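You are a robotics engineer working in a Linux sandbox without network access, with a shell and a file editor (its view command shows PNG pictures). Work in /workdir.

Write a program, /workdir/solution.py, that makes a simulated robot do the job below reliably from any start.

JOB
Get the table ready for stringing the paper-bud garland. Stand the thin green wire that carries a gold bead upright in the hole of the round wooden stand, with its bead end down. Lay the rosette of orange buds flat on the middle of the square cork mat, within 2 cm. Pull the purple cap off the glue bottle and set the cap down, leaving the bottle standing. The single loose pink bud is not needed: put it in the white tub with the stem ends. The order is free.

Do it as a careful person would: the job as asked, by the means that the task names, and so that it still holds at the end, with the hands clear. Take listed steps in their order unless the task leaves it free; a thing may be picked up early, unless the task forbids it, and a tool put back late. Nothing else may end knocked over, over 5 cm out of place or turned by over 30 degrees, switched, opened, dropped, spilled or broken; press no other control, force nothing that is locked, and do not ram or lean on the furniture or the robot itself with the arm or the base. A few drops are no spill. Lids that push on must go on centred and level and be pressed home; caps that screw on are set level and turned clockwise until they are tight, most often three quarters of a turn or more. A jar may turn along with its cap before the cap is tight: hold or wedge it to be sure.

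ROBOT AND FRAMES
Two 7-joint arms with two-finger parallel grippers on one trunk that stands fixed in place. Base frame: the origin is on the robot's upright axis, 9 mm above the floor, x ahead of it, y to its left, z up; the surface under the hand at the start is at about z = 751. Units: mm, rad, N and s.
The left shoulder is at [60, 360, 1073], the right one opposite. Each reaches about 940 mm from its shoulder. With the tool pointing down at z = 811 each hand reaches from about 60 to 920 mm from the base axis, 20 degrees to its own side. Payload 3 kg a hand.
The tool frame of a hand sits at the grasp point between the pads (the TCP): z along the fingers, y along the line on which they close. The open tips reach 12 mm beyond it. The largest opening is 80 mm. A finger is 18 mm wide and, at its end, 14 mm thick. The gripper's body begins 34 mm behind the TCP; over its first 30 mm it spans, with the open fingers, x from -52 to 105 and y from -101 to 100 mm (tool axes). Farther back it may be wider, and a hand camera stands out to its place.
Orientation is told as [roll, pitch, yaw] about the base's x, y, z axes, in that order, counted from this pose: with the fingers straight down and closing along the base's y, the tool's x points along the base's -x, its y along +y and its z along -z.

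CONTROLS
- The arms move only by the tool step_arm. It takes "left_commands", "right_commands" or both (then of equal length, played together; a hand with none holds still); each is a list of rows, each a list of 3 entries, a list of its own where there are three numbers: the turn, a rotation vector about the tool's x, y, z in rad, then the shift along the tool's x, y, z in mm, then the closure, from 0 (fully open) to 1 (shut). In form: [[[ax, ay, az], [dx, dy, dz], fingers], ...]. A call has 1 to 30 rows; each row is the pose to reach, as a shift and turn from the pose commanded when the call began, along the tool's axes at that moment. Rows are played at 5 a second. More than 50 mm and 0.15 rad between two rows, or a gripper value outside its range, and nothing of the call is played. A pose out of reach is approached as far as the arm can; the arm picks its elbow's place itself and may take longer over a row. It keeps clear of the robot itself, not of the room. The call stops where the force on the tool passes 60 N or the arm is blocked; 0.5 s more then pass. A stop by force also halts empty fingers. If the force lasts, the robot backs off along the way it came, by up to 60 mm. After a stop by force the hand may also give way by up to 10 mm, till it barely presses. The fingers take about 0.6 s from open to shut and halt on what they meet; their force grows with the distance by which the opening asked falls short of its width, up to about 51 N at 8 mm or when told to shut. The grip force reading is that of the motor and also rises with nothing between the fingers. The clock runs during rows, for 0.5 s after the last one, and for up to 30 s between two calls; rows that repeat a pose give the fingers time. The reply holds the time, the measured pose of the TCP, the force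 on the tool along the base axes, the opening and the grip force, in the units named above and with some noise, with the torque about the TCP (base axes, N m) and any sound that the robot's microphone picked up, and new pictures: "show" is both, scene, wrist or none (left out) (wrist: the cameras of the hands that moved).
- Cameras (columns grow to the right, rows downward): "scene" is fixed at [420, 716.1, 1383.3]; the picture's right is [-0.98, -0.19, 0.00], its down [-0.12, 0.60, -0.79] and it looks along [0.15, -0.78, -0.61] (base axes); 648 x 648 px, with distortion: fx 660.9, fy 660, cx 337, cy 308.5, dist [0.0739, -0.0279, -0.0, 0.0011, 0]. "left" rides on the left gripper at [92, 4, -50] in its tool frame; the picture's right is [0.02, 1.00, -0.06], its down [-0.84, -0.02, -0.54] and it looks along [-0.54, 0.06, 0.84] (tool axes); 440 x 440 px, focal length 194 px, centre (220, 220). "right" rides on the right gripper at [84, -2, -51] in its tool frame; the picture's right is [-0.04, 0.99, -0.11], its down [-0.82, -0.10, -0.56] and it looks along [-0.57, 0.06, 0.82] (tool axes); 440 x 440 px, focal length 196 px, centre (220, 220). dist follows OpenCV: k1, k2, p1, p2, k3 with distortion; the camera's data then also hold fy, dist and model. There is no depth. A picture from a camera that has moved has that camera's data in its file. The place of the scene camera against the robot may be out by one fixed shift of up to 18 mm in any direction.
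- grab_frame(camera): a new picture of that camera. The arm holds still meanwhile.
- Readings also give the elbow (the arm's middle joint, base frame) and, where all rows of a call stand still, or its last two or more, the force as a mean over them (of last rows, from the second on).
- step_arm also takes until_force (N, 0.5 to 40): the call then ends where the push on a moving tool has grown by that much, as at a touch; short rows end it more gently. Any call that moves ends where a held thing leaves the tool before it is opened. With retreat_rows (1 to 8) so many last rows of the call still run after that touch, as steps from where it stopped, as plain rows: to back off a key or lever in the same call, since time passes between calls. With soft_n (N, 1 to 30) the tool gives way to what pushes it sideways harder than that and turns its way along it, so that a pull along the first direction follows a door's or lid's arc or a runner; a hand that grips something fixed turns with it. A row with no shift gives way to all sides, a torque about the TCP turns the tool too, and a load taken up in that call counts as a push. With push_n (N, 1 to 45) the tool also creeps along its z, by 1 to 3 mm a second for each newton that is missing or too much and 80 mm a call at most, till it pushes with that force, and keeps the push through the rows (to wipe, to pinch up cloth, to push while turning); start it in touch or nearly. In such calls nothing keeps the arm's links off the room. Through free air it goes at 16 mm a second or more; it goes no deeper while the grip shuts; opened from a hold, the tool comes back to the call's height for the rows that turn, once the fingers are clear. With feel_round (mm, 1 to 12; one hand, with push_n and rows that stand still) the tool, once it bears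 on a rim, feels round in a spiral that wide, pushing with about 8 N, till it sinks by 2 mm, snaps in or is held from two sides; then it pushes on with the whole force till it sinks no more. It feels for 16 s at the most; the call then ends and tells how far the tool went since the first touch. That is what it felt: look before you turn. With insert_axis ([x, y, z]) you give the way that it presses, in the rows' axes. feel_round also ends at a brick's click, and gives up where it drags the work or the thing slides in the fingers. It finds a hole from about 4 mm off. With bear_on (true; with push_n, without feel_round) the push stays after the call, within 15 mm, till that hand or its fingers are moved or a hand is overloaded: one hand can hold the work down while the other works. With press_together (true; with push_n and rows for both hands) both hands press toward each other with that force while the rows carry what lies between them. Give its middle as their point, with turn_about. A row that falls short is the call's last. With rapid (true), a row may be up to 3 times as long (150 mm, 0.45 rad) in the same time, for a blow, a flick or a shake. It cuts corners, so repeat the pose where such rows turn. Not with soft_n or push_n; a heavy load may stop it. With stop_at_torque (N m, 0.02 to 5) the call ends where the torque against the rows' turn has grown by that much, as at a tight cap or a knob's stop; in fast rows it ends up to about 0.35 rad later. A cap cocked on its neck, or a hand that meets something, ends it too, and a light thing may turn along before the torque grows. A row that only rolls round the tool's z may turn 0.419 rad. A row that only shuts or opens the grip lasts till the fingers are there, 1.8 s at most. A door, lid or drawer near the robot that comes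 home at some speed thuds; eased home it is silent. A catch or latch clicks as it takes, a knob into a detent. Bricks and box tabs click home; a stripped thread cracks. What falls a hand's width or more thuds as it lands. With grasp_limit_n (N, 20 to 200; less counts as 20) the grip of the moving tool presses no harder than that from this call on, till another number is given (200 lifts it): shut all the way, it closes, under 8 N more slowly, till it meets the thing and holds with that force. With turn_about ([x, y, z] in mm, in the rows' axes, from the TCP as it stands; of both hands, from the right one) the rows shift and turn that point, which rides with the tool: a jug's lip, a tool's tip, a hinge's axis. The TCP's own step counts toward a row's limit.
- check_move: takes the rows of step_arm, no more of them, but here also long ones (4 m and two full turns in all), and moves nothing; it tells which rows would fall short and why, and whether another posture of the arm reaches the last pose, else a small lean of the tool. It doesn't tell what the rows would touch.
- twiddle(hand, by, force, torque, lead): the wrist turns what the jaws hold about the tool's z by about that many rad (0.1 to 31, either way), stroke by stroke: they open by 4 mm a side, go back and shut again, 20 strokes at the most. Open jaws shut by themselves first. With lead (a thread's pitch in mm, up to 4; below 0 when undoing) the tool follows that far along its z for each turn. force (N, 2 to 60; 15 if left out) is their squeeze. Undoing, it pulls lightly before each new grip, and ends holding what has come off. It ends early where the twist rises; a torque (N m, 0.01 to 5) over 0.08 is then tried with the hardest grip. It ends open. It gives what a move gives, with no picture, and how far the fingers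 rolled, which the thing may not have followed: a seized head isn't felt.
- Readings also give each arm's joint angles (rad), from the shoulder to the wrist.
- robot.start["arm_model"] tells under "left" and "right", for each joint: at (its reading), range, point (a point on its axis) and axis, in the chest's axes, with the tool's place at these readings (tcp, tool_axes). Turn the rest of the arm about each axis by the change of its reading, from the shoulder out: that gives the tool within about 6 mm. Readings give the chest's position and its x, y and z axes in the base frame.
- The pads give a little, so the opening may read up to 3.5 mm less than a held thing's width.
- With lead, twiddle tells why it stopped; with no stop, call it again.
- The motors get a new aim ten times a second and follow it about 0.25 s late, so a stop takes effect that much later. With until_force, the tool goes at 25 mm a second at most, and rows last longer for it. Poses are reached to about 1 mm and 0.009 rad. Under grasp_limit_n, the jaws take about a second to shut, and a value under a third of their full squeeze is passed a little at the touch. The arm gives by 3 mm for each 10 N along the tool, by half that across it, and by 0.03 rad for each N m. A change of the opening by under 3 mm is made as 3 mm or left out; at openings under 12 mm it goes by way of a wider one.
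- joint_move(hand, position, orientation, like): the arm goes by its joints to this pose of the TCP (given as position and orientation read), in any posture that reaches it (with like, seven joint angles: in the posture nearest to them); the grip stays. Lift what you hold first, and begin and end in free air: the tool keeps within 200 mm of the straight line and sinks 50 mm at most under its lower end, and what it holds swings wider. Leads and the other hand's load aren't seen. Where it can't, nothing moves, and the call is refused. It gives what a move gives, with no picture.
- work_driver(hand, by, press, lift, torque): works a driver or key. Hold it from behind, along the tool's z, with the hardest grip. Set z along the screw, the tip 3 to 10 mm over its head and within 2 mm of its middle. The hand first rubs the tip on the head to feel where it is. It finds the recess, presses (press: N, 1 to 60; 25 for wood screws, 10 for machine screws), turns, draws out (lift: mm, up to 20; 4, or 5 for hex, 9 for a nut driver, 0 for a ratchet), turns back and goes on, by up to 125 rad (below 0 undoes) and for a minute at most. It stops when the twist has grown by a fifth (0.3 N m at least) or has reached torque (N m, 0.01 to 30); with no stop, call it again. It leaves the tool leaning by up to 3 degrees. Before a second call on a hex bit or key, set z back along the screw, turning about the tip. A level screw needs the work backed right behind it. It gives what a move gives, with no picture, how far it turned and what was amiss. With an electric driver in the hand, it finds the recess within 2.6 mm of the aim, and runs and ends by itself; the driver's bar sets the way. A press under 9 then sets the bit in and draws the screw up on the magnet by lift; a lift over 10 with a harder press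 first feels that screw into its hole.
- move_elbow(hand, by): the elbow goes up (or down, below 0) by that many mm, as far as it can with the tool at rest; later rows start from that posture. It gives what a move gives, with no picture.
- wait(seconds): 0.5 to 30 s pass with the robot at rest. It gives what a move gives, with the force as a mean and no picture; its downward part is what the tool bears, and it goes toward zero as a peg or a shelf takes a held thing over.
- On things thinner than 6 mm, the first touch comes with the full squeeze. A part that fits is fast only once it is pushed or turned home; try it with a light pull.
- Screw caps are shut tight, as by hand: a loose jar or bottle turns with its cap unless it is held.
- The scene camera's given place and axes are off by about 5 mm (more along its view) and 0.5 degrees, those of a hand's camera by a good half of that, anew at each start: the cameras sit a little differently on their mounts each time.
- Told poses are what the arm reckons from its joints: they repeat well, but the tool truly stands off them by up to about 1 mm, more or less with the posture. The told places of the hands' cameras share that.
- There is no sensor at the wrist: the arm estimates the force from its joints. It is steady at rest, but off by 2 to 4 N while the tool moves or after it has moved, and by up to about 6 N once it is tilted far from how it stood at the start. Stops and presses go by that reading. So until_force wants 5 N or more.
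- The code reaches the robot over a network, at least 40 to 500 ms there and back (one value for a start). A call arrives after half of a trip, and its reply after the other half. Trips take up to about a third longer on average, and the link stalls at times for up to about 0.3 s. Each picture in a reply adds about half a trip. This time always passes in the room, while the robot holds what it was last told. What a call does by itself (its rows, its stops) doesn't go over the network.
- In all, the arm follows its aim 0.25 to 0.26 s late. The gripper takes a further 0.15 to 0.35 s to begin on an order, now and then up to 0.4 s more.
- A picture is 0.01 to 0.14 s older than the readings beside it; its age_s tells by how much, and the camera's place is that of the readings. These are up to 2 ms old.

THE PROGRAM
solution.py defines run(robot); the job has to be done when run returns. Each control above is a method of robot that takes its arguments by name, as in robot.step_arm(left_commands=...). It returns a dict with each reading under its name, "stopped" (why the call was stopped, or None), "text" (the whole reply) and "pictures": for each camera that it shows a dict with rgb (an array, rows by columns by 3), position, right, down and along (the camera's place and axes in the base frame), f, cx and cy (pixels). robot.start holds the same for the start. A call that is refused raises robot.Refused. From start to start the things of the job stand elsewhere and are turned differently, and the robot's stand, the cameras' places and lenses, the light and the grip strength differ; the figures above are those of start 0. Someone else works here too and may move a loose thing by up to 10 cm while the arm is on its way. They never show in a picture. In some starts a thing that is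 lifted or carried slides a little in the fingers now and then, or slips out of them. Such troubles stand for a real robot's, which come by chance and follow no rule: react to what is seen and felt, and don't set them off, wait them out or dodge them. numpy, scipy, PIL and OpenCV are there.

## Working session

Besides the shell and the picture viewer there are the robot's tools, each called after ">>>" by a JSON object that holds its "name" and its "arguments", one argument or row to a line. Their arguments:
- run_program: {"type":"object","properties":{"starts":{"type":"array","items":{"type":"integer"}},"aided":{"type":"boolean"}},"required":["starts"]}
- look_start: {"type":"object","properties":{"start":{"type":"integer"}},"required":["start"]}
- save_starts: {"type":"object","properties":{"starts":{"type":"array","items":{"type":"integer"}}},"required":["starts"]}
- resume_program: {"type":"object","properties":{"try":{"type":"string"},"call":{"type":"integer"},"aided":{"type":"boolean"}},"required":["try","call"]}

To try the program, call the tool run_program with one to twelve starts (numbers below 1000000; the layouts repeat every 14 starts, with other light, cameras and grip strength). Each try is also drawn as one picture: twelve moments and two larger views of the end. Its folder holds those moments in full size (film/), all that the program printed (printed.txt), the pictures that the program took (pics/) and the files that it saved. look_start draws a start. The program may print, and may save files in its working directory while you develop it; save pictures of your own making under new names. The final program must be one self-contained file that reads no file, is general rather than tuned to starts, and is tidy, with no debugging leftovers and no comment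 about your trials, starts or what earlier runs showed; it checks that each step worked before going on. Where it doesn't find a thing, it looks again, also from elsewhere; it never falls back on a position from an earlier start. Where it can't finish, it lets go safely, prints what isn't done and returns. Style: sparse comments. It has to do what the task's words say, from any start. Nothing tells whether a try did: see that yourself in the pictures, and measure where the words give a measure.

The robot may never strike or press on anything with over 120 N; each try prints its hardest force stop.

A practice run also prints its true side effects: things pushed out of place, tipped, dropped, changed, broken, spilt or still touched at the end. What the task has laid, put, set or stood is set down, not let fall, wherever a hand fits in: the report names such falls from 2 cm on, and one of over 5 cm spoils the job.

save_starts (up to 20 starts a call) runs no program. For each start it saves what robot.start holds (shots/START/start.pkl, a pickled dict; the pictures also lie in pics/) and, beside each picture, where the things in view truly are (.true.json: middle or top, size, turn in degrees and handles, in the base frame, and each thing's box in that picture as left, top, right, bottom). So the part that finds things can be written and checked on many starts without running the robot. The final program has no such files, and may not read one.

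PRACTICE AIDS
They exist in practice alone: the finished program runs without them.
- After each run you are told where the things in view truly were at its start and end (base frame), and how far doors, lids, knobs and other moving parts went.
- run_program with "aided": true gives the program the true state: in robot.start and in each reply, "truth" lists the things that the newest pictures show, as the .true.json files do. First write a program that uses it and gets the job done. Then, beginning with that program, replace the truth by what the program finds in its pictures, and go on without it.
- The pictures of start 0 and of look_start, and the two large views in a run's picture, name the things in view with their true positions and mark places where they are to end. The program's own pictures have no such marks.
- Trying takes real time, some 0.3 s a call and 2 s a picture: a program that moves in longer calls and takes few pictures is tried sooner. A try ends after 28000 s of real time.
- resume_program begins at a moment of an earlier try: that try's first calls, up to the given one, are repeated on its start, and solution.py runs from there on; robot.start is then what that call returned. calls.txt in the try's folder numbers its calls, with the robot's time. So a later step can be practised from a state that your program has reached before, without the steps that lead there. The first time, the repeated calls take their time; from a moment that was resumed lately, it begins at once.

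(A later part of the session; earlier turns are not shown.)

```bash
cd /workdir && cat dev/src/a_base.py dev/src/b_view.py
```

```text
"""Gets the table ready for stringing the paper-bud garland.

Units are mm, N and degrees (joint angles: rad); places are in the base frame unless said otherwise.
"""
from dataclasses import dataclass, field, replace
from itertools import product

import cv2
import numpy as np
from scipy import ndimage
from scipy.optimize import least_squares
from scipy.spatial import cKDTree
from scipy.spatial.transform import Rotation

UP = np.array([0., 0., 1.])
FINGERS_DOWN = np.diag([-1., 1., -1.])
ROUGH_TABLE_HEIGHT = 755.
MOUNT_SPREAD = np.array([3, 3, 3, .005, .005, .005])

# Nominal shapes; a profile lists (radius, height).
MAT_SIDE, MAT_TOP = 100, 6
STAND_RADIUS, STAND_TOP = 35, 28
TUB_SIZE, TUB_TOP, TUB_FLOOR = (102, 145), 32, 3
ROSETTE_RADIUS, ROSETTE_TOP = 26.5, 8
BUD_RADIUS = 3.5
WIRE_LENGTH, WIRE_STUB, BEAD_RADIUS, WIRE_SLOPE = 140, 26, 6, .046
BOTTLE_RADIUS, BOTTLE_TOP = 19.5, 128
BODY_PROFILE = ((17, 0), (19.5, 4), (19.5, 72), (17, 81), (11, 88))
COLLAR_PROFILE = ((10.5, 89), (10.5, 99), (6.5, 103))
CAP_PROFILE = ((6, 104), (4.5, 128))
CAP_LENGTH = 24


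class Trouble(Exception):
    """A step did not work out."""


def norm(v):
    return np.linalg.norm(v, axis=-1)


def unit(v):
    return v / np.maximum(norm(v), 1e-9)[..., None]


def ramp(x, low, high):
    return np.clip((x - low) / (high - low), 0, 1)


def turn(axis, degrees):
    return Rotation.from_euler(axis, degrees, degrees=True).as_matrix()


def heading(degrees):
    a = np.radians(degrees)
    return np.stack([np.cos(a), np.sin(a)], -1)


def bearing(v):
    return np.degrees(np.arctan2(v[..., 1], v[..., 0]))


def at(xy, z):
    xy = np.asarray(xy, float)[..., :2]
    return np.concatenate([xy, np.broadcast_to(z, xy.shape[:-1])[..., None]], -1)


def circles(radii, count=32):
    return np.multiply.outer(np.atleast_1d(radii), heading(np.arange(count) * 360 / count))


def lathe(profile):
    return np.vstack([at(circles(radius)[0], height) for radius, height in profile])


def slab(size, height, corner=0.):
    corners = np.array([[1, 1], [1, -1], [-1, 1], [-1, -1]]) * (np.array(size) / 2 - corner)
    return at((corners[:, None] + circles(corner, 16)).reshape(-1, 2), height)


def disc(radius):
    size = 2 * int(round(radius)) + 1
    return cv2.getStructuringElement(cv2.MORPH_ELLIPSE, (size, size))


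def blobs(mask, least=1):
    """The (column, row) pixels of each connected patch."""
    count, labels, stats, _ = cv2.connectedComponentsWithStats(mask.astype(np.uint8))
    for k in range(1, count):
        x, y, w, h, area = stats[k]
        if area >= least:
            yield np.argwhere(labels[y:y + h, x:x + w] == k)[:, ::-1] + [x, y]


def sample(image, pixels):
    """Interpolated values at (column, row) places, zero outside the image."""
    pixels = np.asarray(pixels, np.float32)
    flat = pixels.reshape(-1, 2)
    padded = np.pad(flat, ((0, -len(flat) % 256), (0, 0))).reshape(-1, 256, 2)
    values = cv2.remap(image.astype(np.float32, copy=False), padded, None, cv2.INTER_LINEAR)
    return values.reshape(-1, *image.shape[2:])[:len(flat)].reshape(*pixels.shape[:-1], *image.shape[2:])


class Grid:
    """Square cells over all the ground that the arms can get to."""

    def __init__(self, step):
        self.step, self.corner = step, np.array([60., -800.])
        self.xy = self.corner + step * np.stack(np.meshgrid(np.arange(1160 // step), np.arange(1700 // step)), -1)

    def cells(self, xy):
        return (xy[..., :2] - self.corner) / self.step

    def read(self, image, xy, *layer):
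        cells = np.rint(self.cells(xy)).astype(int).clip(0, np.array(self.xy.shape[1::-1]) - 1)
        return image[(*layer, cells[..., 1], cells[..., 0])]


GRID = Grid(4)


# ---------------------------------------------------------------- pictures

class View:
    """One picture with its camera, and how much each of its pixels has of the colours that matter."""

    def __init__(self, picture, side, mount):
        self.side = side
        self.rgb = picture['rgb'].astype(np.float32)
        self.told = np.array([picture[k] for k in ('position', 'right', 'down', 'along')], float)
        self.remount(mount)
        self.focal = np.array([picture['f'], picture.get('fy', picture['f'])], float)
        self.centre = np.array([picture['cx'], picture['cy']], float) - 0.5
        self.dist = np.array(picture.get('dist', np.zeros(5)), float)
        self.light = self.rgb.mean(2)
        r, g, b = cv2.split(self.rgb / (self.rgb.max(2, keepdims=True) + 10))
        self.blue = ramp(b - r, .3, .55) * ramp(g - r, .03, .15) * ramp(b - g, -.02, .08)
        self.solid = 1 - self.blue
        self.warm = ramp(r - b, .08, .25) * ramp(g - b, -.04, .04) * ramp(r - g, -.06, .02)
        self.purple = ramp(np.minimum(r, b) - g, .03, .14) * ramp(b - r, 0, .1) * ramp(b - g, .2, .35)
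        self.pink = ramp(r - g, .06, .2) * ramp(b - g, -.08, .02) * ramp(b - r, .35, .15)
        self.green = ramp(g - r, .04, .16) * ramp(g - b, -.16, .02)
        self.pale = ramp(np.minimum(np.minimum(r, g), b), .45, .6)

    def remount(self, mount):
        """Corrects the camera's told pose by a shift and a turn in its own axes."""
        self.origin = self.told[0] + mount[:3] @ self.told[1:]
        self.axes = Rotation.from_rotvec(mount[3:]).as_matrix() @ self.told[1:]

    def distort(self, n):
        if not self.dist.any():
            return n
        k1, k2, p1, p2, k3 = self.dist
        x, y = n[..., 0], n[..., 1]
        r = np.minimum(x * x + y * y, 1.)
        tangent = np.stack([2 * p1 * x * y + p2 * (r + 2 * x * x), p1 * (r + 2 * y * y) + 2 * p2 * x * y], -1)
        return n * (1 + r * (k1 + r * (k2 + r * k3)))[..., None] + tangent

    def project(self, points):
        c = (points - self.origin) @ self.axes.T
        pixels = self.distort(np.clip(c[..., :2] / np.maximum(c[..., 2:], 1.), -3, 3)) * self.focal + self.centre
        return np.where(c[..., 2:] > 1, pixels, -99.)

    def ray(self, pixels):
        n = goal = (np.asarray(pixels, float) - self.centre) / self.focal
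        for _ in range(4 * self.dist.any()):
            n = n + goal - self.distort(n)
        return unit(at(n, 1.) @ self.axes)

    def on_plane(self, pixels, z):
        ray = self.ray(pixels)
        return (self.origin + ray * ((z - self.origin[2]) / np.minimum(ray[..., 2], -1e-3))[..., None])[..., :2]

    def read(self, image, points):
        return sample(image, self.project(points))

    def framed(self, pixels):
        return ((pixels > 0) & (pixels < np.array(self.light.shape[::-1]) - 1)).all(-1)

    def pixel_size(self, point):
        return max((point - self.origin) @ self.axes[2], 1.) / self.focal[0]

    def spots(self, image, z, least, most):
        """The middle pixel and all pixels of each patch of that colour whose area, at that height, is in bounds."""
        for pixels in blobs(image > .4, 2):
            weights = image[pixels[:, 1], pixels[:, 0]]
            middle = np.average(pixels, 0, weights)
            point = at(self.on_plane(middle, z), z)
            area = weights.sum() * self.pixel_size(point) ** 2 * (self.ray(middle) @ self.axes[2])
            if 200 < norm(point[:2]) < 1100 and least < area < most:
                yield middle, pixels

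    def islands(self, z, least, most):
        """Middles of the things on the blue cloth whose half width is within the bounds."""
        cover = cv2.medianBlur((self.read(self.blue, at(GRID.xy, z)) < .5).astype(np.uint8), 3)
        width = cv2.distanceTransform(cover, cv2.DIST_L2, 5) * GRID.step
        peaks = (width >= cv2.dilate(width, disc(4)) - 2) & (width > least) & (width < most)
        return [GRID.corner + GRID.step * cells.mean(0) for cells in blobs(peaks)]

    def edges(self, points, image, reach, count=56):
        """Looks for the edge of a colour round the outline of a convex body: normals, distances, how clean."""
        hull = cv2.convexHull(self.project(points).astype(np.float32))[:, 0].astype(float)
        sides = np.roll(hull, -1, 0) - hull
        run = np.r_[0, np.cumsum(norm(sides))]
        marks = (np.arange(count) + .5) * run[-1] / count
        k = np.clip(np.searchsorted(run, marks) - 1, 0, len(hull) - 1)
        outline = hull[k] + unit(sides[k]) * (marks - run[k])[:, None]
        normals = unit(sides[k])[:, ::-1] * [1, -1]
        pixels = outline[:, None] + normals[:, None] * np.linspace(-reach, reach, 15)[:, None]
        values = sample(image, pixels)
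        clean = (values[:, :2].mean(1) - values[:, -2:].mean(1) > .6) & self.framed(pixels).all(1)
        return normals, (outline * normals).sum(1) + (values.mean(1) - .5) * 2 * reach * 15 / 14, clean

    def fit(self, parts, xy, z, yaw=None, reaches=(14, 8, 4, 3)):
        """Fits convex parts, each with its colour, to the picture: place, yaw and the share of outline matched."""
        def placed(points, guess):
            return points @ turn('z', guess[2]).T + at(guess[:2], z)

        def misfit(guess):
            return np.concatenate([(self.project(placed(points, guess)) @ normals.T).max(0) + guess[3] - distances
                                   for (points, _), (normals, distances, _) in zip(parts, found)])

        guess = np.array([*xy, yaw or 0., 0.])
        size = self.pixel_size(at(xy, z))
        for reach in reaches:
            found = [self.edges(placed(points, guess), image, max(2.5, min(reach, np.ptp(points[:, 0]) / 3) / size))
                     for points, image in parts]
            clean = np.concatenate([part[2] for part in found])
            if clean.mean() < .2:
                return guess[:2], guess[2], 0.
            stiffness = np.array([.02, .02, 9. if yaw is None else .02, 1.5])
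            start = guess * [1, 1, 1, 0]
            guess = least_squares(lambda g: np.r_[misfit(g)[clean], (g - start) * stiffness], guess,
                                  loss='soft_l1', f_scale=.7, max_nfev=6).x
        matched = clean & (abs(misfit(guess)) < 1 + .8 / size)
        return guess[:2], guess[2], matched.mean() * ramp(abs(guess[3]), 2.5 + 2 / size, 1.2 + 1.5 / size)
```

```bash
cd /workdir && cat dev/src/c_find.py
```

```text
# ---------------------------------------------------------------- finding the things

@dataclass
class Thing:
    kind: str
    xy: np.ndarray
    yaw: float = 0.
    base: float = 0.
    score: float = 1.
    view: View = field(default=None, repr=False)

    def covers(self, xy, size):
        return (abs((xy - self.xy) @ turn('z', self.yaw)[:2, :2]) < np.divide(size, 2)).all(-1)


def bed(view, xy, known):
    """The height and the colour of what a small thing would lie on at that place."""
    if 'tub' in known and known['tub'].covers(xy, np.subtract(TUB_SIZE, 8)):
        return TUB_FLOOR, np.maximum(view.pale, view.blue)
    if 'mat' in known and known['mat'].covers(xy, MAT_SIDE + 6):
        return MAT_TOP, np.maximum(view.warm, view.blue)
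    return 0, view.blue


def corner_yaw(view, xy, z, folds, radius):
    cover = view.read(view.solid, at(xy + circles(radius + np.array([-4, 0, 4]), 72), z)).mean(0)
    return -np.degrees(np.angle(np.fft.fft(cover)[folds])) / folds


def last_known(kind, known):
    return [(known[kind].xy, known[kind].yaw)] if kind in known else []


def find_mat(view, table, known):
    shape, z = np.vstack([slab((MAT_SIDE, MAT_SIDE), height) for height in (0, MAT_TOP)]), table + MAT_TOP
    guesses = [(xy, corner_yaw(view, xy, z, 4, 58) + 45) for xy in view.islands(z, 40, 62)]
    for xy, yaw in guesses + last_known('mat', known):
        if view.read(view.warm, at(xy + circles((33, 40)), z)).mean() > .45:
            xy, yaw, score = view.fit([(shape, view.solid)], xy, table, yaw)
            yield Thing('mat', xy, yaw, 0, score)


def find_tub(view, table, known):
    shape, z = np.vstack([slab(TUB_SIZE, TUB_TOP, 12), slab(np.subtract(TUB_SIZE, 22), 0, 12)]), table + TUB_TOP
    guesses = [(xy, corner_yaw(view, xy, z, 2, 66) + 90) for xy in view.islands(z - 8, 42, 74)]
    for xy, yaw in guesses + last_known('tub', known):
        if view.read(view.pale, at(xy + circles((15, 25, 35)), z)).mean() > .5:
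            xy, yaw, score = view.fit([(shape, view.solid)], xy, table, yaw, (18, 14, 8, 4, 3))
            yield Thing('tub', xy, yaw, 0, score)


def find_stand(view, table, known):
    shape = lathe(((STAND_RADIUS, 0), (STAND_RADIUS, STAND_TOP)))
    for xy in view.islands(table + STAND_TOP / 2, 28, 48) + [xy for xy, _ in last_known('stand', known)]:
        xy, _, score = view.fit([(shape, view.solid)], xy, table)
        top = at(xy + circles((10, 16, 22, 28)), table + STAND_TOP)
        light = view.read(view.light, top)
        plain = np.mean(abs(light - np.median(light)) < .25 * np.median(light))
        yield Thing('stand', xy, 0, 0, score * ramp(plain, .4, .8) * (.7 + .3 * view.read(view.warm, top).mean()))


def find_bottle(view, table, known):
    for top, height in ((COLLAR_PROFILE + CAP_PROFILE, 103), (COLLAR_PROFILE, 96)):
        parts = [(lathe(BODY_PROFILE), view.solid), (lathe(top), view.purple)]
        for middle, _ in view.spots(view.purple, table + height, 100, 1200):
            xy, _, score = view.fit(parts, view.on_plane(middle, table + height), table, reaches=(8, 5, 3))
            yield Thing('bottle', xy, 0, 0, score)


def find_cap(view, table, known):
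    """A cap that is off its bottle; the yaw is along it if it lies."""
    for middle, pixels in view.spots(view.purple, table + 7, 60, 420):
        base, ground = bed(view, view.on_plane(middle, table + 7), known)
        z = table + base + 7
        xy, spread = view.on_plane(middle, z), np.cov(view.on_plane(pixels, z).T)
        around = view.read(ground, at(xy + circles((18, 22)), z)).mean()
        if 'bottle' in known:
            axis = at(known['bottle'].xy, table) + np.outer(np.arange(0, BOTTLE_TOP, 8), UP) - view.origin
            around *= norm(np.cross(axis, view.ray(middle))).min() > BOTTLE_RADIUS + 2
        yield Thing('cap', xy, bearing(np.linalg.eigh(spread)[1][:, 1]), base, ramp(around, .4, .85))


def find_rosette(view, table, known):
    """The yaw points along one of its eight buds."""
    green = cv2.GaussianBlur(view.read(view.green, at(GRID.xy, table + 6)), (0, 0), 9 / GRID.step)
    square = np.stack(np.meshgrid(*[np.linspace(-1, 1, 9)] * 2), -1).reshape(-1, 2)
    for cells in blobs((green >= cv2.dilate(green, disc(5))) & (green > .06)):
        xy = GRID.corner + GRID.step * cells.mean(0)
        base, ground = bed(view, xy, known)
        z = table + base + ROSETTE_TOP / 2
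        if view.read(ground, at(xy + circles((34, 38)), z)).mean() < .3:
            continue
        for span in (7, 1.6):
            places = xy + span * square
            red, _, blue = view.read(view.rgb, at(places[:, None, None] + circles((11, 14, 17, 21, 23, 25), 64), z)).T
            rings = (red - blue)[:, 3:].mean(1) - (red + blue)[:, :3].mean(1)
            waves = np.fft.fft(rings, axis=0)[8] / 64
            best = abs(waves).argmax()
            xy = places[best]
        yaw = -np.degrees(np.angle(waves[best])) / 8
        orange = view.read(view.warm, at(xy + np.multiply.outer((21.5, 23.5), heading(yaw + np.arange(8) * 45)), z))
        around = view.read(ground, at(xy + circles((32, 36)), z)).mean()
        even = abs(waves[best]) / (rings[:, best].std() + 5)
        yield Thing('rosette', xy, yaw, base, ramp(orange.mean(), .15, .5) * ramp(around, .3, .7) * ramp(even, .2, .5))


def apart_from_rosette(xy, known):
    return 'rosette' not in known or norm(xy - known['rosette'].xy) > ROSETTE_RADIUS + 6


def find_bud(view, table, known):
    """The place is that of the head, the yaw points along the stem."""
    yaws = np.arange(0, 360, 4.)
    for middle, _ in view.spots(view.pink, table + BUD_RADIUS, 8, 160):
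        base, ground = bed(view, view.on_plane(middle, table + BUD_RADIUS), known)
        z = table + base + BUD_RADIUS
        xy = view.on_plane(middle, z)
        colours = view.read(view.rgb, at(xy + circles((1, 9, 11, 13, 15, 17, 19, 21), len(yaws)), z))
        red, green, blue = colours.transpose(2, 0, 1) / (colours.max(-1) + 10)
        magenta, stem = (red + blue) / 2 - green, (green - np.maximum(red, blue))[1:].mean(0)
        head = magenta[0].mean() - np.percentile(magenta[1], 85)
        stem -= np.maximum(np.roll(stem, 8), np.roll(stem, -8))
        yaw = bearing(np.maximum(stem - .6 * stem.max(), 0) @ heading(yaws))
        around = view.read(ground, at(xy + circles((11, 15, 20)), z)).mean()
        score = ramp(head, .04, .14) * ramp(stem.max(), .04, .12) * ramp(around, .5, .8)
        score *= ramp(view.read(view.warm, at(xy + circles((.5, 2)), z)).mean(), .7, .3)
        yield Thing('bud', xy, yaw, base, score * apart_from_rosette(xy, known))


def find_wire(view, table, known):
    """The place is that of the bead, the yaw points from the far end toward it."""
    z, yaws = table + BEAD_RADIUS, np.arange(0, 360, .5)
    run = np.arange(12, WIRE_LENGTH - WIRE_STUB - 6, 2.)
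    heights = z - run[:, None] * WIRE_SLOPE
    for middle, _ in view.spots(view.solid, z, 35, 230):
        xy = view.on_plane(middle, z)
        line, side = xy - circles(run, len(yaws)), heading(yaws + 90) * (1.5 + 1.7 * view.pixel_size(at(xy, z)))
        left, centre, right = (view.read(view.rgb[..., 2], at(line + k * side, heights)) for k in (-1, 0, 1))
        dips = np.clip((np.minimum(left, right) - centre) / (centre + 40), -.1, .15).mean(0)
        dips = ndimage.gaussian_filter1d(dips - np.median(dips), 1, mode='wrap')
        best = dips.argmax()
        around = view.read(view.blue, at(xy + circles((11, 15)), z)).mean()
        along = view.read(view.blue, at(line[:25, best] + [[side[best]], [-side[best]]], z)).mean()
        gold = view.read(view.warm, at(xy + circles((1, 3)), z)).mean()
        score = ramp(dips[best], .008, .035) * ramp(around, .5, .85) * ramp(along, .4, .8) * ramp(gold, 0, .2)
        yield Thing('wire', xy, yaws[best], 0, score * apart_from_rosette(xy, known))


def find_hole(view, table, stand):
    """The pixel of the dark spot in the middle of the stand, or None."""
    ticks = np.arange(-12, 12.1, .3)
    points = at(stand.xy + np.stack(np.meshgrid(ticks, ticks), -1), table + STAND_TOP)
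    light = view.read(view.light, points)
    dark = cv2.GaussianBlur(1 - light / max(np.median(light), 1), (0, 0), 3)
    dark[norm(points[..., :2] - stand.xy) > 8] = 0
    if dark.max() < .08:
        return None
    labels = ndimage.label(dark > .55 * dark.max())[0]
    weights = (dark - .55 * dark.max()) * (labels == labels.flat[dark.argmax()])
    return view.project(np.average(points.reshape(-1, 3), 0, weights.ravel()))


@dataclass
class Kind:
    finder: callable
    outline: np.ndarray
    height: int
    margin: int = 2
    symmetry: int = 0
    middle: float = None


KINDS = {
    'mat': Kind(find_mat, slab((MAT_SIDE, MAT_SIDE), 0)[:, :2], MAT_TOP + 1, symmetry=90, middle=MAT_TOP / 2),
    'tub': Kind(find_tub, slab(TUB_SIZE, 0, 12)[:, :2], TUB_TOP + 2, symmetry=180),
    'stand': Kind(find_stand, circles(STAND_RADIUS)[0], STAND_TOP + 2, middle=STAND_TOP / 2),
    'bottle': Kind(find_bottle, circles(BOTTLE_RADIUS)[0], BOTTLE_TOP + 8, margin=8),
    'rosette': Kind(find_rosette, circles(ROSETTE_RADIUS)[0], 15, symmetry=45, middle=ROSETTE_TOP / 2),
    'bud': Kind(find_bud, np.array([[-3., 0], [26, 0]]), 9, margin=5, symmetry=360, middle=BUD_RADIUS),
    'wire': Kind(find_wire, np.array([[WIRE_STUB, 0.], [WIRE_STUB - WIRE_LENGTH, 0]]), 13, 6, 360, BEAD_RADIUS),
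    'cap': Kind(find_cap, circles(10)[0], CAP_LENGTH + 2),
    'standing wire': Kind(None, circles(8)[0], WIRE_LENGTH + 20, margin=8),
}
```

```bash
cd /workdir && cat dev/src/d_arm.py dev/src/e_plan.py
```

```text
# ---------------------------------------------------------------- the arms

@dataclass
class Pose:
    """One pose of a tool, or an array of them."""
    position: np.ndarray
    axes: np.ndarray

    def __getitem__(self, index):
        return Pose(self.position[index], self.axes[index])

    def moved(self, shift):
        return Pose(self.position + shift, self.axes)

    def raised(self, by):
        return self.moved(by * UP)

    def backed(self, by):
        return self.moved(-by * self.axes[..., 2])

    def turned(self, rotation, about):
        return Pose(about + rotation @ (self.position - about), rotation @ self.axes)

    def place(self, points):
        return self.position[..., None, :] + points @ np.swapaxes(self.axes, -1, -2)

    def local(self, points):
        return (points - self.position) @ self.axes

    def rotation_to(self, other):
        """Rotation vectors in this pose's own axes."""
        return Rotation.from_matrix(np.swapaxes(self.axes, -1, -2) @ other.axes).as_rotvec()


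def tool(position, yaw=0., lean=0., spin=0.):
    """The fingers point down, leaning toward the yaw; without spin the camera is on the lower side."""
    return Pose(np.array(position, float), turn('z', yaw) @ turn('y', -lean) @ FINGERS_DOWN @ turn('z', spin))


def stack(poses):
    poses = [stack(pose) if isinstance(pose, (list, tuple)) else pose for pose in poses]
    return Pose(np.array([pose.position for pose in poses]), np.array([pose.axes for pose in poses]))


def box(*spans):
    ticks = [np.linspace(low, high, int(np.ceil((high - low) / 23)) + 1) for low, high in spans]
    return np.stack(np.meshgrid(*ticks), -1).reshape(-1, 3)


def finger_points(opening):
    finger = box((-9, 9), (opening / 2, opening / 2 + 14), (-34, 12))
    return np.vstack([finger, finger * [1, -1, 1]])


HAND_POINTS = np.vstack([box((-32, 32), (-101, 101), (-100, -34)), box((-52, -52), (-22, 22), (-100, -34)),
                         box((76, 110), (-18, 18), (-100, -42)), box((45, 70), (-12, 12), (-115, -85))])
BALL = np.vstack([-UP, UP, *[at(circles(np.cos(a), 8)[0], np.sin(a)) for a in (-.8, 0, .8)]])
HOME_JOINTS = np.array([0, .3, 0, 2, 0, 1, 0])
SEEDS = np.array([[0, .5, 0, 2, roll, .8, spin] for roll in (-1.5, 0, 1.5) for spin in (-2.6, -.8, 1)])


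class Chain:
    """The kinematics of one arm, for many postures at a time."""

    def __init__(self, model, chest):
        self.rest = np.array(model['at'])
        self.low, self.high = np.array(model['range']).T
        self.points = chest.place(np.array(model['point']))
        self.hinges = unit(np.array(model['axis']) @ chest.axes.T)
        axes = Rotation.from_matrix(chest.axes @ np.array(model['tool_axes']).T).as_matrix()
        self.tool = Pose(chest.place(np.array([model['tcp']]))[0], axes)
        self.shoulder = self.points[0]

    def forward(self, joints):
        """The tool's poses, and a point and the direction of each joint's axis."""
        rotation, shift = np.tile(np.eye(3), (len(joints), 1, 1)), np.zeros((len(joints), 3))
        points, hinges = [], []
        for point, hinge, angle in zip(self.points, self.hinges, (joints - self.rest).T[..., None, None]):
            points.append(rotation @ point + shift)
            hinges.append(rotation @ hinge)
            cross = np.cross(np.eye(3), hinge)
            rotation = rotation @ (np.eye(3) + np.sin(angle) * cross + (1 - np.cos(angle)) * cross @ cross)
            shift = points[-1] - rotation @ point
        pose = Pose(rotation @ self.tool.position + shift, rotation @ self.tool.axes)
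        return pose, np.stack(points, 1), np.stack(hinges, 1)

    def inverse(self, goal, joints, steps=50):
        """Damped least squares, elbow up and off the joint limits: the postures and whether they get there."""
        for left in range(steps, -1, -1):
            pose, points, hinges = self.forward(joints)
            twist = Rotation.from_matrix(goal.axes @ np.swapaxes(pose.axes, 1, 2)).as_rotvec()
            error = np.c_[(goal.position - pose.position) / 300, twist]
            if not left:
                return joints, norm(error) < .004
            lever = np.concatenate([np.cross(hinges, pose.position[:, None] - points) / 300, hinges], 2)
            jacobian = np.swapaxes(lever, 1, 2)
            solver = lever @ np.linalg.inv(jacobian @ lever + (.02 if left > 15 else .002) * np.eye(6))
            pull = .6 * (np.maximum(self.low + .35 - joints, 0) - np.maximum(joints - self.high + .35, 0))
            pull[:, 2] -= .15 * joints[:, 2]
            pull *= left > 10
            step = (solver @ (error[..., None] - jacobian @ pull[..., None]))[..., 0] + pull
            step /= np.maximum(1, abs(step).max(1, keepdims=True) / .35)
            joints = np.clip(joints + step, self.low + .03, self.high - .03)

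    def solve(self, goal, seed):
        joints, reached = self.inverse(stack([goal]), seed[None])
        return joints[0] if reached[0] else None

    def strain(self, joints):
        """What speaks against a posture: joints near their limits, a stretched or swung-out elbow."""
        room = np.minimum(joints - self.low, self.high - joints)
        return 30 * (ramp(room, .45, .03) ** 2).sum(-1) + 8 * joints[..., 2] ** 2 + 10 * ramp(joints[..., 3], 1., .4)

    def link_points(self, joints):
        """Points on the wrist and the forearm."""
        pose, points, _ = self.forward(joints)
        wrist = pose.place(np.outer((-135, -180, -225, -260), UP))[:, :, None] + 52 * BALL
        forearm = points[:, 5, None] + np.linspace(0, .7, 5)[:, None] * (points[:, 3] - points[:, 5])[:, None]
        return np.concatenate([wrist, forearm[:, :, None] + 64 * BALL], 1).reshape(len(joints), -1, 3)


class Link:
    """The robot, with its latest readings."""

    def __init__(self, robot):
        self.robot, self.readings = robot, robot.start

    def play(self, rows, **options):
        try:
            self.readings = self.robot.step_arm(**{arm.side + '_commands': r for arm, r in rows.items()}, **options)
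        except self.robot.Refused as refusal:
            raise Trouble(f'a move was refused: {refusal}') from None
        return self.readings['stopped']


class Arm:
    def __init__(self, link, side):
        self.link, self.side = link, side
        self.outward = 1 if side == 'left' else -1
        chest = Pose(np.array(link.readings['chest position']), np.array(link.readings['chest axes']).T)
        self.chain = Chain(link.readings['arm_model'][side], chest)
        self.opening = 80.
        self.load = None

    def reading(self, name):
        return np.array(self.link.readings[f'{self.side}_{name}'], float)

    @property
    def pose(self):
        axes = Rotation.from_euler('xyz', self.reading('orientation')).as_matrix() @ FINGERS_DOWN
        return Pose(self.reading('position'), axes)

    @property
    def joints(self):
        return self.reading('joint angles')

    @property
    def gap(self):
        return float(self.reading('finger_gap'))

    def outline(self):
        return np.vstack([self.pose.place(HAND_POINTS), self.chain.link_points(self.joints[None])[0]])

    def row(self, rotation=(0., 0., 0.), shift=(0., 0., 0.), opening=None):
        return [[*map(float, rotation)], [*map(float, shift)], 1 - (opening or self.opening) / 80]

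    def line(self, goal, pace, count=1):
        rotation, shift = self.pose.rotation_to(goal), self.pose.local(goal.position)
        count = int(np.ceil(max(count, norm(shift) / pace, norm(rotation) / .13)))
        return [self.row(rotation * k / count, shift * k / count) for k in range(1, count + 1)]

    def play(self, rows, **options):
        stopped = self.link.play({self: rows}, **options)
        if stopped:
            raise Trouble(f'the {self.side} hand {stopped}')

    def move(self, goal, pace=40, **options):
        """Goes straight to the pose."""
        while len(rows := self.line(goal, pace)) > 29:
            before = self.pose.position
            self.play(rows[:29], **options)
            if norm(self.pose.position - before) < pace:
                raise Trouble(f'the {self.side} hand is stuck')
        self.play(rows + rows[-1:], **options)
        if norm(self.pose.position - goal.position) > 2.5:
            self.play(self.line(goal, pace)[:30], **options)
        if norm(self.pose.position - goal.position) > 6 or norm(self.pose.rotation_to(goal)) > .06:
            raise Trouble(f'the {self.side} hand fell short of a pose')

    def follow(self, path, pace):
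        """Plays a dense path of poses, thinned out to rows."""
        steps = np.maximum(norm(np.diff(path.position, axis=0)) / pace, norm(path[:-1].rotation_to(path[1:])) / .115)
        run = np.r_[0, np.cumsum(steps)]
        count = int(np.ceil(run[-1])) + 1
        marks = np.searchsorted(run, np.linspace(0, run[-1], count + 1)[1:] - 1e-6)
        for part in np.array_split(marks, int(np.ceil(count / 20))):
            self.play([self.row(self.pose.rotation_to(path[k]), self.pose.local(path[k].position)) for k in part])
            if norm(self.pose.position - path[part[-1]].position) > 25:
                raise Trouble(f'the {self.side} hand fell short on its way')

    def nudge(self, shift, pace=10):
        """Shifts the tool and leaves its turn as it is."""
        count = max(1, int(np.ceil(norm(shift) / pace)))
        rows = [self.row(shift=shift @ self.pose.axes * k / count) for k in range(1, count + 1)]
        self.play(rows + rows[-1:])

    def feel(self, shift, force=5, pace=2):
        """Shifts the tool slowly; tells whether it met something."""
        count = min(30, int(np.ceil(norm(shift) / pace)))
        rows = [self.row(shift=shift @ self.pose.axes * k / count) for k in range(1, count + 1)]
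        stopped = self.link.play({self: rows}, until_force=force)
        if stopped and 'as much as was asked' not in stopped:
            raise Trouble(f'the {self.side} hand {stopped}')
        return bool(stopped)

    def open(self, opening=80., gently=False):
        self.opening, self.load = opening, None
        self.play([self.row(opening=min(self.gap + 6, opening))] * 3 * gently + [self.row()] * 2)

    def shut(self, force):
        self.opening = 0.
        self.play([self.row()] * 4, grasp_limit_n=force)
        return self.gap


# ---------------------------------------------------------------- what is in the way

LEVELS = np.array([0, 7, 14, 24, 36, 70, 110, 160, 220, 290])
CLUTTER_HEIGHT = 36


class Ground:
    """Where the pictures show the cloth, all the air in front of it is empty."""

    def __init__(self, views, table):
        self.empty = np.array([np.max([view.read(view.blue, at(GRID.xy, table + level)) for view in views], 0) > .5
                               for level in LEVELS])
        cloth = max(blobs(cv2.erode(self.empty[0].astype(np.uint8), disc(1))), key=len, default=None)
        if cloth is None:
            raise Trouble('the table is not to be seen')
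        top = cv2.fillConvexPoly(np.zeros(GRID.xy.shape[:2], np.uint8), cv2.convexHull(cloth.astype(np.int32)), 1)
        self.inset = cv2.distanceTransform(top, cv2.DIST_L2, 5) * GRID.step
        self.empty |= (top == 0) & (norm(GRID.xy) < 600)
        self.heights = np.where(self.empty.any(0), LEVELS[self.empty.argmax(0)], 99).clip(0, CLUTTER_HEIGHT)


class Obstacles:
    """A height map of the clutter and the known things, without those that are about to be handled."""

    def __init__(self, ground, table, things, ignored=()):
        self.table, self.empty = table, ground.empty
        heights = ground.heights.astype(np.uint8)
        for thing in things:
            cv2.fillConvexPoly(heights, self.footprint(thing, 14), 0)
        for thing in sorted(things, key=lambda thing: KINDS[thing.kind].height):
            if thing.kind not in ignored:
                cv2.fillConvexPoly(heights, self.footprint(thing, KINDS[thing.kind].margin), KINDS[thing.kind].height)
        self.room = cv2.distanceTransform((heights == 0).astype(np.uint8), cv2.DIST_L2, 5) * GRID.step
        self.room = np.minimum(self.room, ground.inset - 30)
        self.near = cv2.dilate(heights, disc(2)).astype(float)
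        self.wide = cv2.dilate(heights, disc(7)).astype(float)

    @staticmethod
    def footprint(thing, margin):
        points = KINDS[thing.kind].outline @ turn('z', thing.yaw)[:2, :2].T + thing.xy
        points = (points[:, None] + circles(margin, 12)).reshape(-1, 2)
        return cv2.convexHull(np.rint(GRID.cells(points)).astype(np.int32))

    def body_hazard(self, points):
        """A cost for each set of points; infinite where they would strike something."""
        z = points[..., 2] - self.table
        level = np.searchsorted(LEVELS, z).clip(0, len(LEVELS) - 1)
        unseen = (z > CLUTTER_HEIGHT) & (z < LEVELS[-1]) & ~GRID.read(self.empty, points, level)
        cost = 60 * (z < GRID.read(self.wide, points) + 12).mean(-1) + 6 * unseen.mean(-1)
        return np.where((z < GRID.read(self.near, points) + 4).any(-1), np.inf, cost)

    def tip_hazard(self, points):
        """The same for fingers and what they hold, which may come down to the table and close to low things."""
        z = points[..., 2] - self.table
        near, wide = GRID.read(self.near, points), GRID.read(self.wide, points)
        scraping = (near > 0) & (z < near)
        cost = 10 * scraping.any(-1) + 100 * scraping.mean(-1) + 6 * ((wide > 0) & (z < wide)).mean(-1)
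        return np.where((scraping & (near > CLUTTER_HEIGHT)).any(-1) | (z < -8).any(-1), np.inf, cost)

    def hand_hazard(self, poses, tips):
        return self.body_hazard(poses.place(HAND_POINTS)) + self.tip_hazard(poses.place(tips))

    def highest(self, start, end, radius):
        """The height of what lies along a straight way of that half width."""
        way = np.linspace(start, end, int(norm(end - start) / 6) + 2)
        return GRID.read(self.near, way[:, None, None] + circles((0, radius / 2, radius), 16)).max()


@dataclass
class Leg:
    """One arm's part in each of a number of options: the poses to go through, first to last."""
    arm: Arm
    routes: list
    obstacles: Obstacles
    opening: float

    def rate(self, poses):
        """The cost and the postures for each of these routes."""
        chain, (count, length) = self.arm.chain, poses.position.shape[:2]
        index = np.repeat(np.arange(count), len(SEEDS))
        joints, reached = chain.inverse(poses[index, -1], np.tile(SEEDS, (count, 1)))
        cost, postures = np.where(reached, 0., np.inf), np.repeat(joints[:, None], length, 1)
        for k in reversed(range(length)):
            live = np.flatnonzero(np.isfinite(cost))
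            if not len(live):
                break
            later = postures[live, min(k + 1, length - 1)]
            joints, reached = chain.inverse(poses[index[live], k], later, 22)
            postures[live, k] = joints
            jump = abs(joints - later).max(1)
            cost[live] += np.where(reached & (jump < 1.2), chain.strain(joints) / length + 8 * jump ** 2, np.inf)
            cost[live] += self.obstacles.body_hazard(chain.link_points(joints))
        cost += .7 * abs(postures[:, 0] - self.arm.joints).sum(1)
        best = cost.reshape(count, -1).argmin(1) + np.arange(count) * len(SEEDS)
        return cost[best], postures[best]


@dataclass
class Plan:
    cost: float
    option: int
    legs: tuple
    starts: list

    @property
    def arm(self):
        return self.legs[0].arm

    @property
    def route(self):
        return self.legs[0].routes[self.option]


def choose(costs, *legs):
    """The cheapest option that all the arms can go through, or None."""
    costs = np.array(costs, float)
    if not len(costs):
        return None
    poses = [stack(leg.routes) for leg in legs]
    for leg, pose in zip(legs, poses):
        costs += leg.obstacles.hand_hazard(pose, finger_points(leg.opening)).sum(1)
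        costs[(norm(pose.backed(207).position - leg.arm.chain.shoulder) > 815).any(1)] = np.inf
    order = [k for k in np.argsort(costs) if np.isfinite(costs[k])][:120]
    best = None
    for first in range(0, len(order), 20):
        batch = order[first:first + 20]
        if best and best.cost < costs[batch[0]] + 12:
            break
        rated = [leg.rate(pose[batch]) for leg, pose in zip(legs, poses)]
        totals = costs[batch] + sum(cost for cost, _ in rated)
        k = totals.argmin()
        if totals[k] < (best.cost if best else np.inf):
            best = Plan(totals[k], batch[k], legs, [postures[k, 0] for _, postures in rated])
    return best


def cheapest(plans):
    return min(filter(None, plans), key=lambda plan: plan.cost, default=None)


def way_round(arm, goal, obstacles, tips, other, floor):
    """A clear path in joint space to the posture, going over at the floor's height or above, or None."""
    chain, ends = arm.chain, np.array([arm.joints, goal])
    poses = chain.forward(ends)[0]
    neighbour = cKDTree(other.outline())
    for height in floor + np.array([0, 40, 90, 150, 220, 300]):
        lift = np.maximum(obstacles.table + height - poses.position[:, 2], 0)
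        raised, reached = chain.inverse(poses.moved(np.outer(lift, UP)), ends, 25)
        raised = np.where((reached & (lift > 0))[:, None], raised, ends)
        stops = [ends[0], *raised, ends[1]]
        joints = np.vstack([np.linspace(a, b, int(abs(a - b).max() / .006) + 2) for a, b in zip(stops, stops[1:])])
        path = chain.forward(joints)[0]
        underway = np.minimum(norm(path.position - poses.position[0]), norm(path.position - poses.position[1])) > 15
        checked = np.flatnonzero(underway)[::4]
        if not len(checked):
            return path
        body = np.concatenate([path[checked].place(HAND_POINTS), chain.link_points(joints[checked])], 1)
        ahead = path[checked].place(tips)
        if (np.isfinite(obstacles.body_hazard(body)).all() and (obstacles.tip_hazard(ahead) < 10).all()
                and ahead[..., 2].min() > min(obstacles.table + 4, poses.place(tips)[..., 2].min())
                and neighbour.query(body[:, ::3], distance_upper_bound=20)[0].min() > 20):
            return path
    return None
```

```bash
cd /workdir && cat dev/src/f_scene.py; cat dev/x_debug.py
```

```text
# ---------------------------------------------------------------- keeping track of the table

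# Where the left hand looks from: x, y, height over the table, yaw, lean. The right hand mirrors it.
NEAR, FAR = (520, 190, 270, 0, -20), (720, 170, 350, 0, -5)
OUTWARD, INWARD = (600, 210, 250, 70, -15), (600, 180, 250, -85, -10)
CLOSE_IN, OUTER, FAR_INWARD = (400, 170, 230, 0, -20), (560, 400, 260, 0, -10), (740, 170, 340, -50, -5)
PARKED = (400, 430, 320, 0, 0)


class Scene:
    """The height of the table and the places of the things, as the hands' cameras show them."""

    def __init__(self, link, arms):
        self.link, self.arms = link, arms
        self.table, self.felt = ROUGH_TABLE_HEIGHT, False
        self.mounts = {arm.side: np.zeros(6) for arm in arms}
        self.marks, self.things, self.seen, self.ground = [], {}, set(), None
        self.sought = ['mat', 'tub', 'stand', 'bottle', 'rosette', 'bud', 'wire']

    def station(self, arm, x, y, height, yaw, lean):
        return tool((x, y * arm.outward, self.table + height), yaw * arm.outward, lean)

    def look(self, arm):
        picture = self.link.robot.grab_frame(camera=arm.side)['pictures'][arm.side]
        return View(picture, arm.side, self.mounts[arm.side])

    def go_both(self, station):
        goals = {arm: self.station(arm, *station) for arm in self.arms}
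        count = max(len(arm.line(goal, 45)) for arm, goal in goals.items())
        rows = {arm: arm.line(goal, 45, count) for arm, goal in goals.items()}
        stopped = self.link.play({arm: r + r[-1:] for arm, r in rows.items()})
        if stopped:
            raise Trouble(f'the hands {stopped}')

    def survey(self, stations):
        """Looks over the whole table with both hands and leaves them parked."""
        views = []
        for station in stations:
            self.go_both(station)
            views += [self.look(arm) for arm in self.arms]
        self.go_both(PARKED)
        if not self.marks:
            self.marks = [(s.kind, s.view, s.view.project(at(s.xy, self.table + KINDS[kind].middle)))
                          for kind in self.sought if KINDS[kind].middle
                          for s in self.sightings(kind, views) if s.score > .75]
            self.calibrate()
            for view in views:
                view.remount(self.mounts[view.side])
        self.ground = Ground(views, self.table)
        self.seen = {kind for kind in self.sought if self.locate(kind, views)}

    def calibrate(self):
        """Finds how the cameras sit on their brackets and the height of the table, from the things seen by both."""
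        kinds = sorted({kind for kind, _, _ in self.marks})
        places = [np.median([view.on_plane(pixel, self.table + KINDS[k].middle)
                             for k, view, pixel in self.marks if k == kind], 0) for kind in kinds]

        def misfit(guess):
            mounts, table = dict(zip(self.mounts, guess[:12].reshape(2, 6) * MOUNT_SPREAD)), guess[12]
            places = dict(zip(kinds, guess[13:].reshape(-1, 2)))
            for view in {view for _, view, _ in self.marks}:
                view.remount(mounts[view.side])
            errors = [view.project(at(places[kind], table + KINDS[kind].middle)) - pixel
                      for kind, view, pixel in self.marks]
            return np.r_[np.ravel(errors) / .4, guess[:12], (table - self.table) / (.2 if self.felt else 30)]

        best = least_squares(misfit, np.r_[np.zeros(12), self.table, np.ravel(places)], loss='soft_l1', f_scale=1.5).x
        self.mounts = dict(zip(self.mounts, best[:12].reshape(2, 6) * MOUNT_SPREAD))
        if not self.felt:
            self.table = best[12]

    def note_touch(self, height):
        if not self.felt or abs(height - self.table) < 3:
            first, self.table, self.felt = not self.felt, height, True
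            if first:
                self.calibrate()

    def sightings(self, kind, views, within=np.inf):
        """The sightings, one from each picture, of the place that the pictures support best."""
        centre = self.things[kind].xy if kind in self.things else np.zeros(2)
        found = [replace(s, view=view) for view in views for s in KINDS[kind].finder(view, self.table, self.things)
                 if s.score > .3 and norm(s.xy - centre) < within]
        found.sort(key=lambda s: s.score)
        groups = [list({s.view: s for s in found if norm(s.xy - lead.xy) < 25}.values())
                  for lead in found if lead.score > .45]
        return max(groups, key=lambda group: sum(s.score ** 3 for s in group), default=[])

    def locate(self, kind, views, within=np.inf):
        group = self.sightings(kind, views, within)
        if not group or len(views) > 1 and sum(s.score for s in group) < .75:
            return None
        weights = [s.score ** 3 / s.view.pixel_size(at(s.xy, self.table)) ** 2 for s in group]
        best = group[np.argmax(weights)]
        self.things[kind] = replace(best, xy=np.average([s.xy for s in group], 0, weights))
        return self.things[kind]

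    def check(self, kind, arm):
        """Finds the thing anew from where the hand is, and notices if the bottle has been moved."""
        view = self.look(arm)
        if kind != 'bottle' and 'bottle' in self.things:
            for bottle in self.sightings('bottle', [view], 150):
                if bottle.score > .6 and norm(bottle.xy - self.things['bottle'].xy) > 12:
                    self.things['bottle'] = bottle
        return self.locate(kind, [view], 150)

    def obstacles(self, *ignored):
        return Obstacles(self.ground, self.table, self.things.values(), ignored)

    def free_spots(self, obstacles, radius, step=5):
        """Places on the cloth with that much room round them, and how much they have."""
        room = obstacles.room[::step, ::step]
        return GRID.xy[::step, ::step][room > radius], room[room > radius]
import time as _time, pickle as _pickle, traceback as _tb
np.set_printoptions(precision=1, suppress=True, linewidth=200)
_LOG=open('trace.txt','w',buffering=1); _N=[0]; _T0=_time.time(); _JOB=[]; _PICS={}
def _log(*a): print('[%3d %5.0f]'%(_N[0],_time.time()-_T0),*a,file=_LOG)
_print=print
def print(*a,**k):
    if 'file' in k: return _print(*a,**k)
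    _log('PRINT',*a)
    if str(a[0])[:1].isupper(): _print('[%d]'%_N[0],str(a[0])[:230],*a[1:])
_NAMES={'cork mat':'mat','white tub':'tub','wire stand':'stand','glue bottle':'bottle','dyed paper bud':'bud','garland wire':'wire','glue cap':'cap'}
class _Robot:
    def __init__(s,r): s.r=r; s.start=r.start; s.Refused=r.Refused; s.truth={}
    def note(s,rep):
        T=rep.get('truth') or []; T=T['things'] if isinstance(T,dict) else T
        for t in T:
            if t['name'] in _NAMES and 'centre' in t and 'size' in t:
                k=_NAMES[t['name']]; v=(t['centre'],t['yaw'],t['tilt'])
                if s.truth.get(k)!=v: _log('   truth',k,*v); s.truth[k]=v
    def __getattr__(s,name):
        def call(**k):
            _N[0]+=1; rep=getattr(s.r,name)(**k)
            if name=='step_arm':
                for h in('left','right'):
                    if h+'_commands' in k:
                        heard=[l for l in rep['text'].splitlines() if 'heard' in l]
                        _log(h[0],len(k[h+'_commands']),{a:b for a,b in k.items() if 'commands' not in a} or '',np.array(rep[h+'_position']),'gap',rep[h+'_finger_gap'],'F',np.array(rep[h+'_contact_force']),'q',np.array(rep[h+'_joint angles']),(rep['stopped'] or '')[:140],*heard)
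            else:
                _log(name,k)
                if _JOB: 
                    j=_JOB[0]; _PICS[_N[0]]=dict(mounts=dict(j.scene.mounts),table=j.table,things={a:replace(b,view=None).__dict__ for a,b in j.things.items()},readings={a:b for a,b in j.link.readings.items() if a not in('pictures','truth','text')},truth=dict(s.truth))
            s.note(rep)
            if name!='step_arm' and _N[0] in _PICS: _PICS[_N[0]]['truth']=dict(s.truth)
            return rep
        return call
def _trace(cls,names,show=lambda r:''):
    for n in names:
        def wrap(f,n=n):
            def g(self,*a,**k):
                t=_time.time(); _a=[x.side if isinstance(x,Arm) else x for x in a if isinstance(x,(str,Arm))]
                if show is None: _log('>>',n,*_a)
                r=f(self,*a,**k)
                if show: _log('  <',n,*_a,show(r),'(%.1fs)'%(_time.time()-t))
                return r
            return g
        setattr(cls,n,wrap(getattr(cls,n)))
_trace(Job,['transfer','uncap','stand_wire','return_bottle','carry_bottle','recover','survey','pull_cap','move_bottle_aside'],None)
_trace(Job,[n for n in dir(Job) if n.endswith('_plan')],lambda p:p and (p.arm.side,round(float(p.cost),1),p.option,p.starts[0].round(1).tolist()))
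_trace(Job,['touch_down'],lambda r:r)
_trace(Scene,['locate'],lambda t:t and (t.xy.round(1).tolist(),round(float(t.yaw),1),t.base,round(float(t.score),2)))
def run(robot):
    r=_Robot(robot); r.note(robot.start); j=Job(r); _JOB.append(j)
    try: j.do()
    finally:
        _log('table',j.table,j.scene.mounts); _pickle.dump(_PICS,open('state.pkl','wb'))
```

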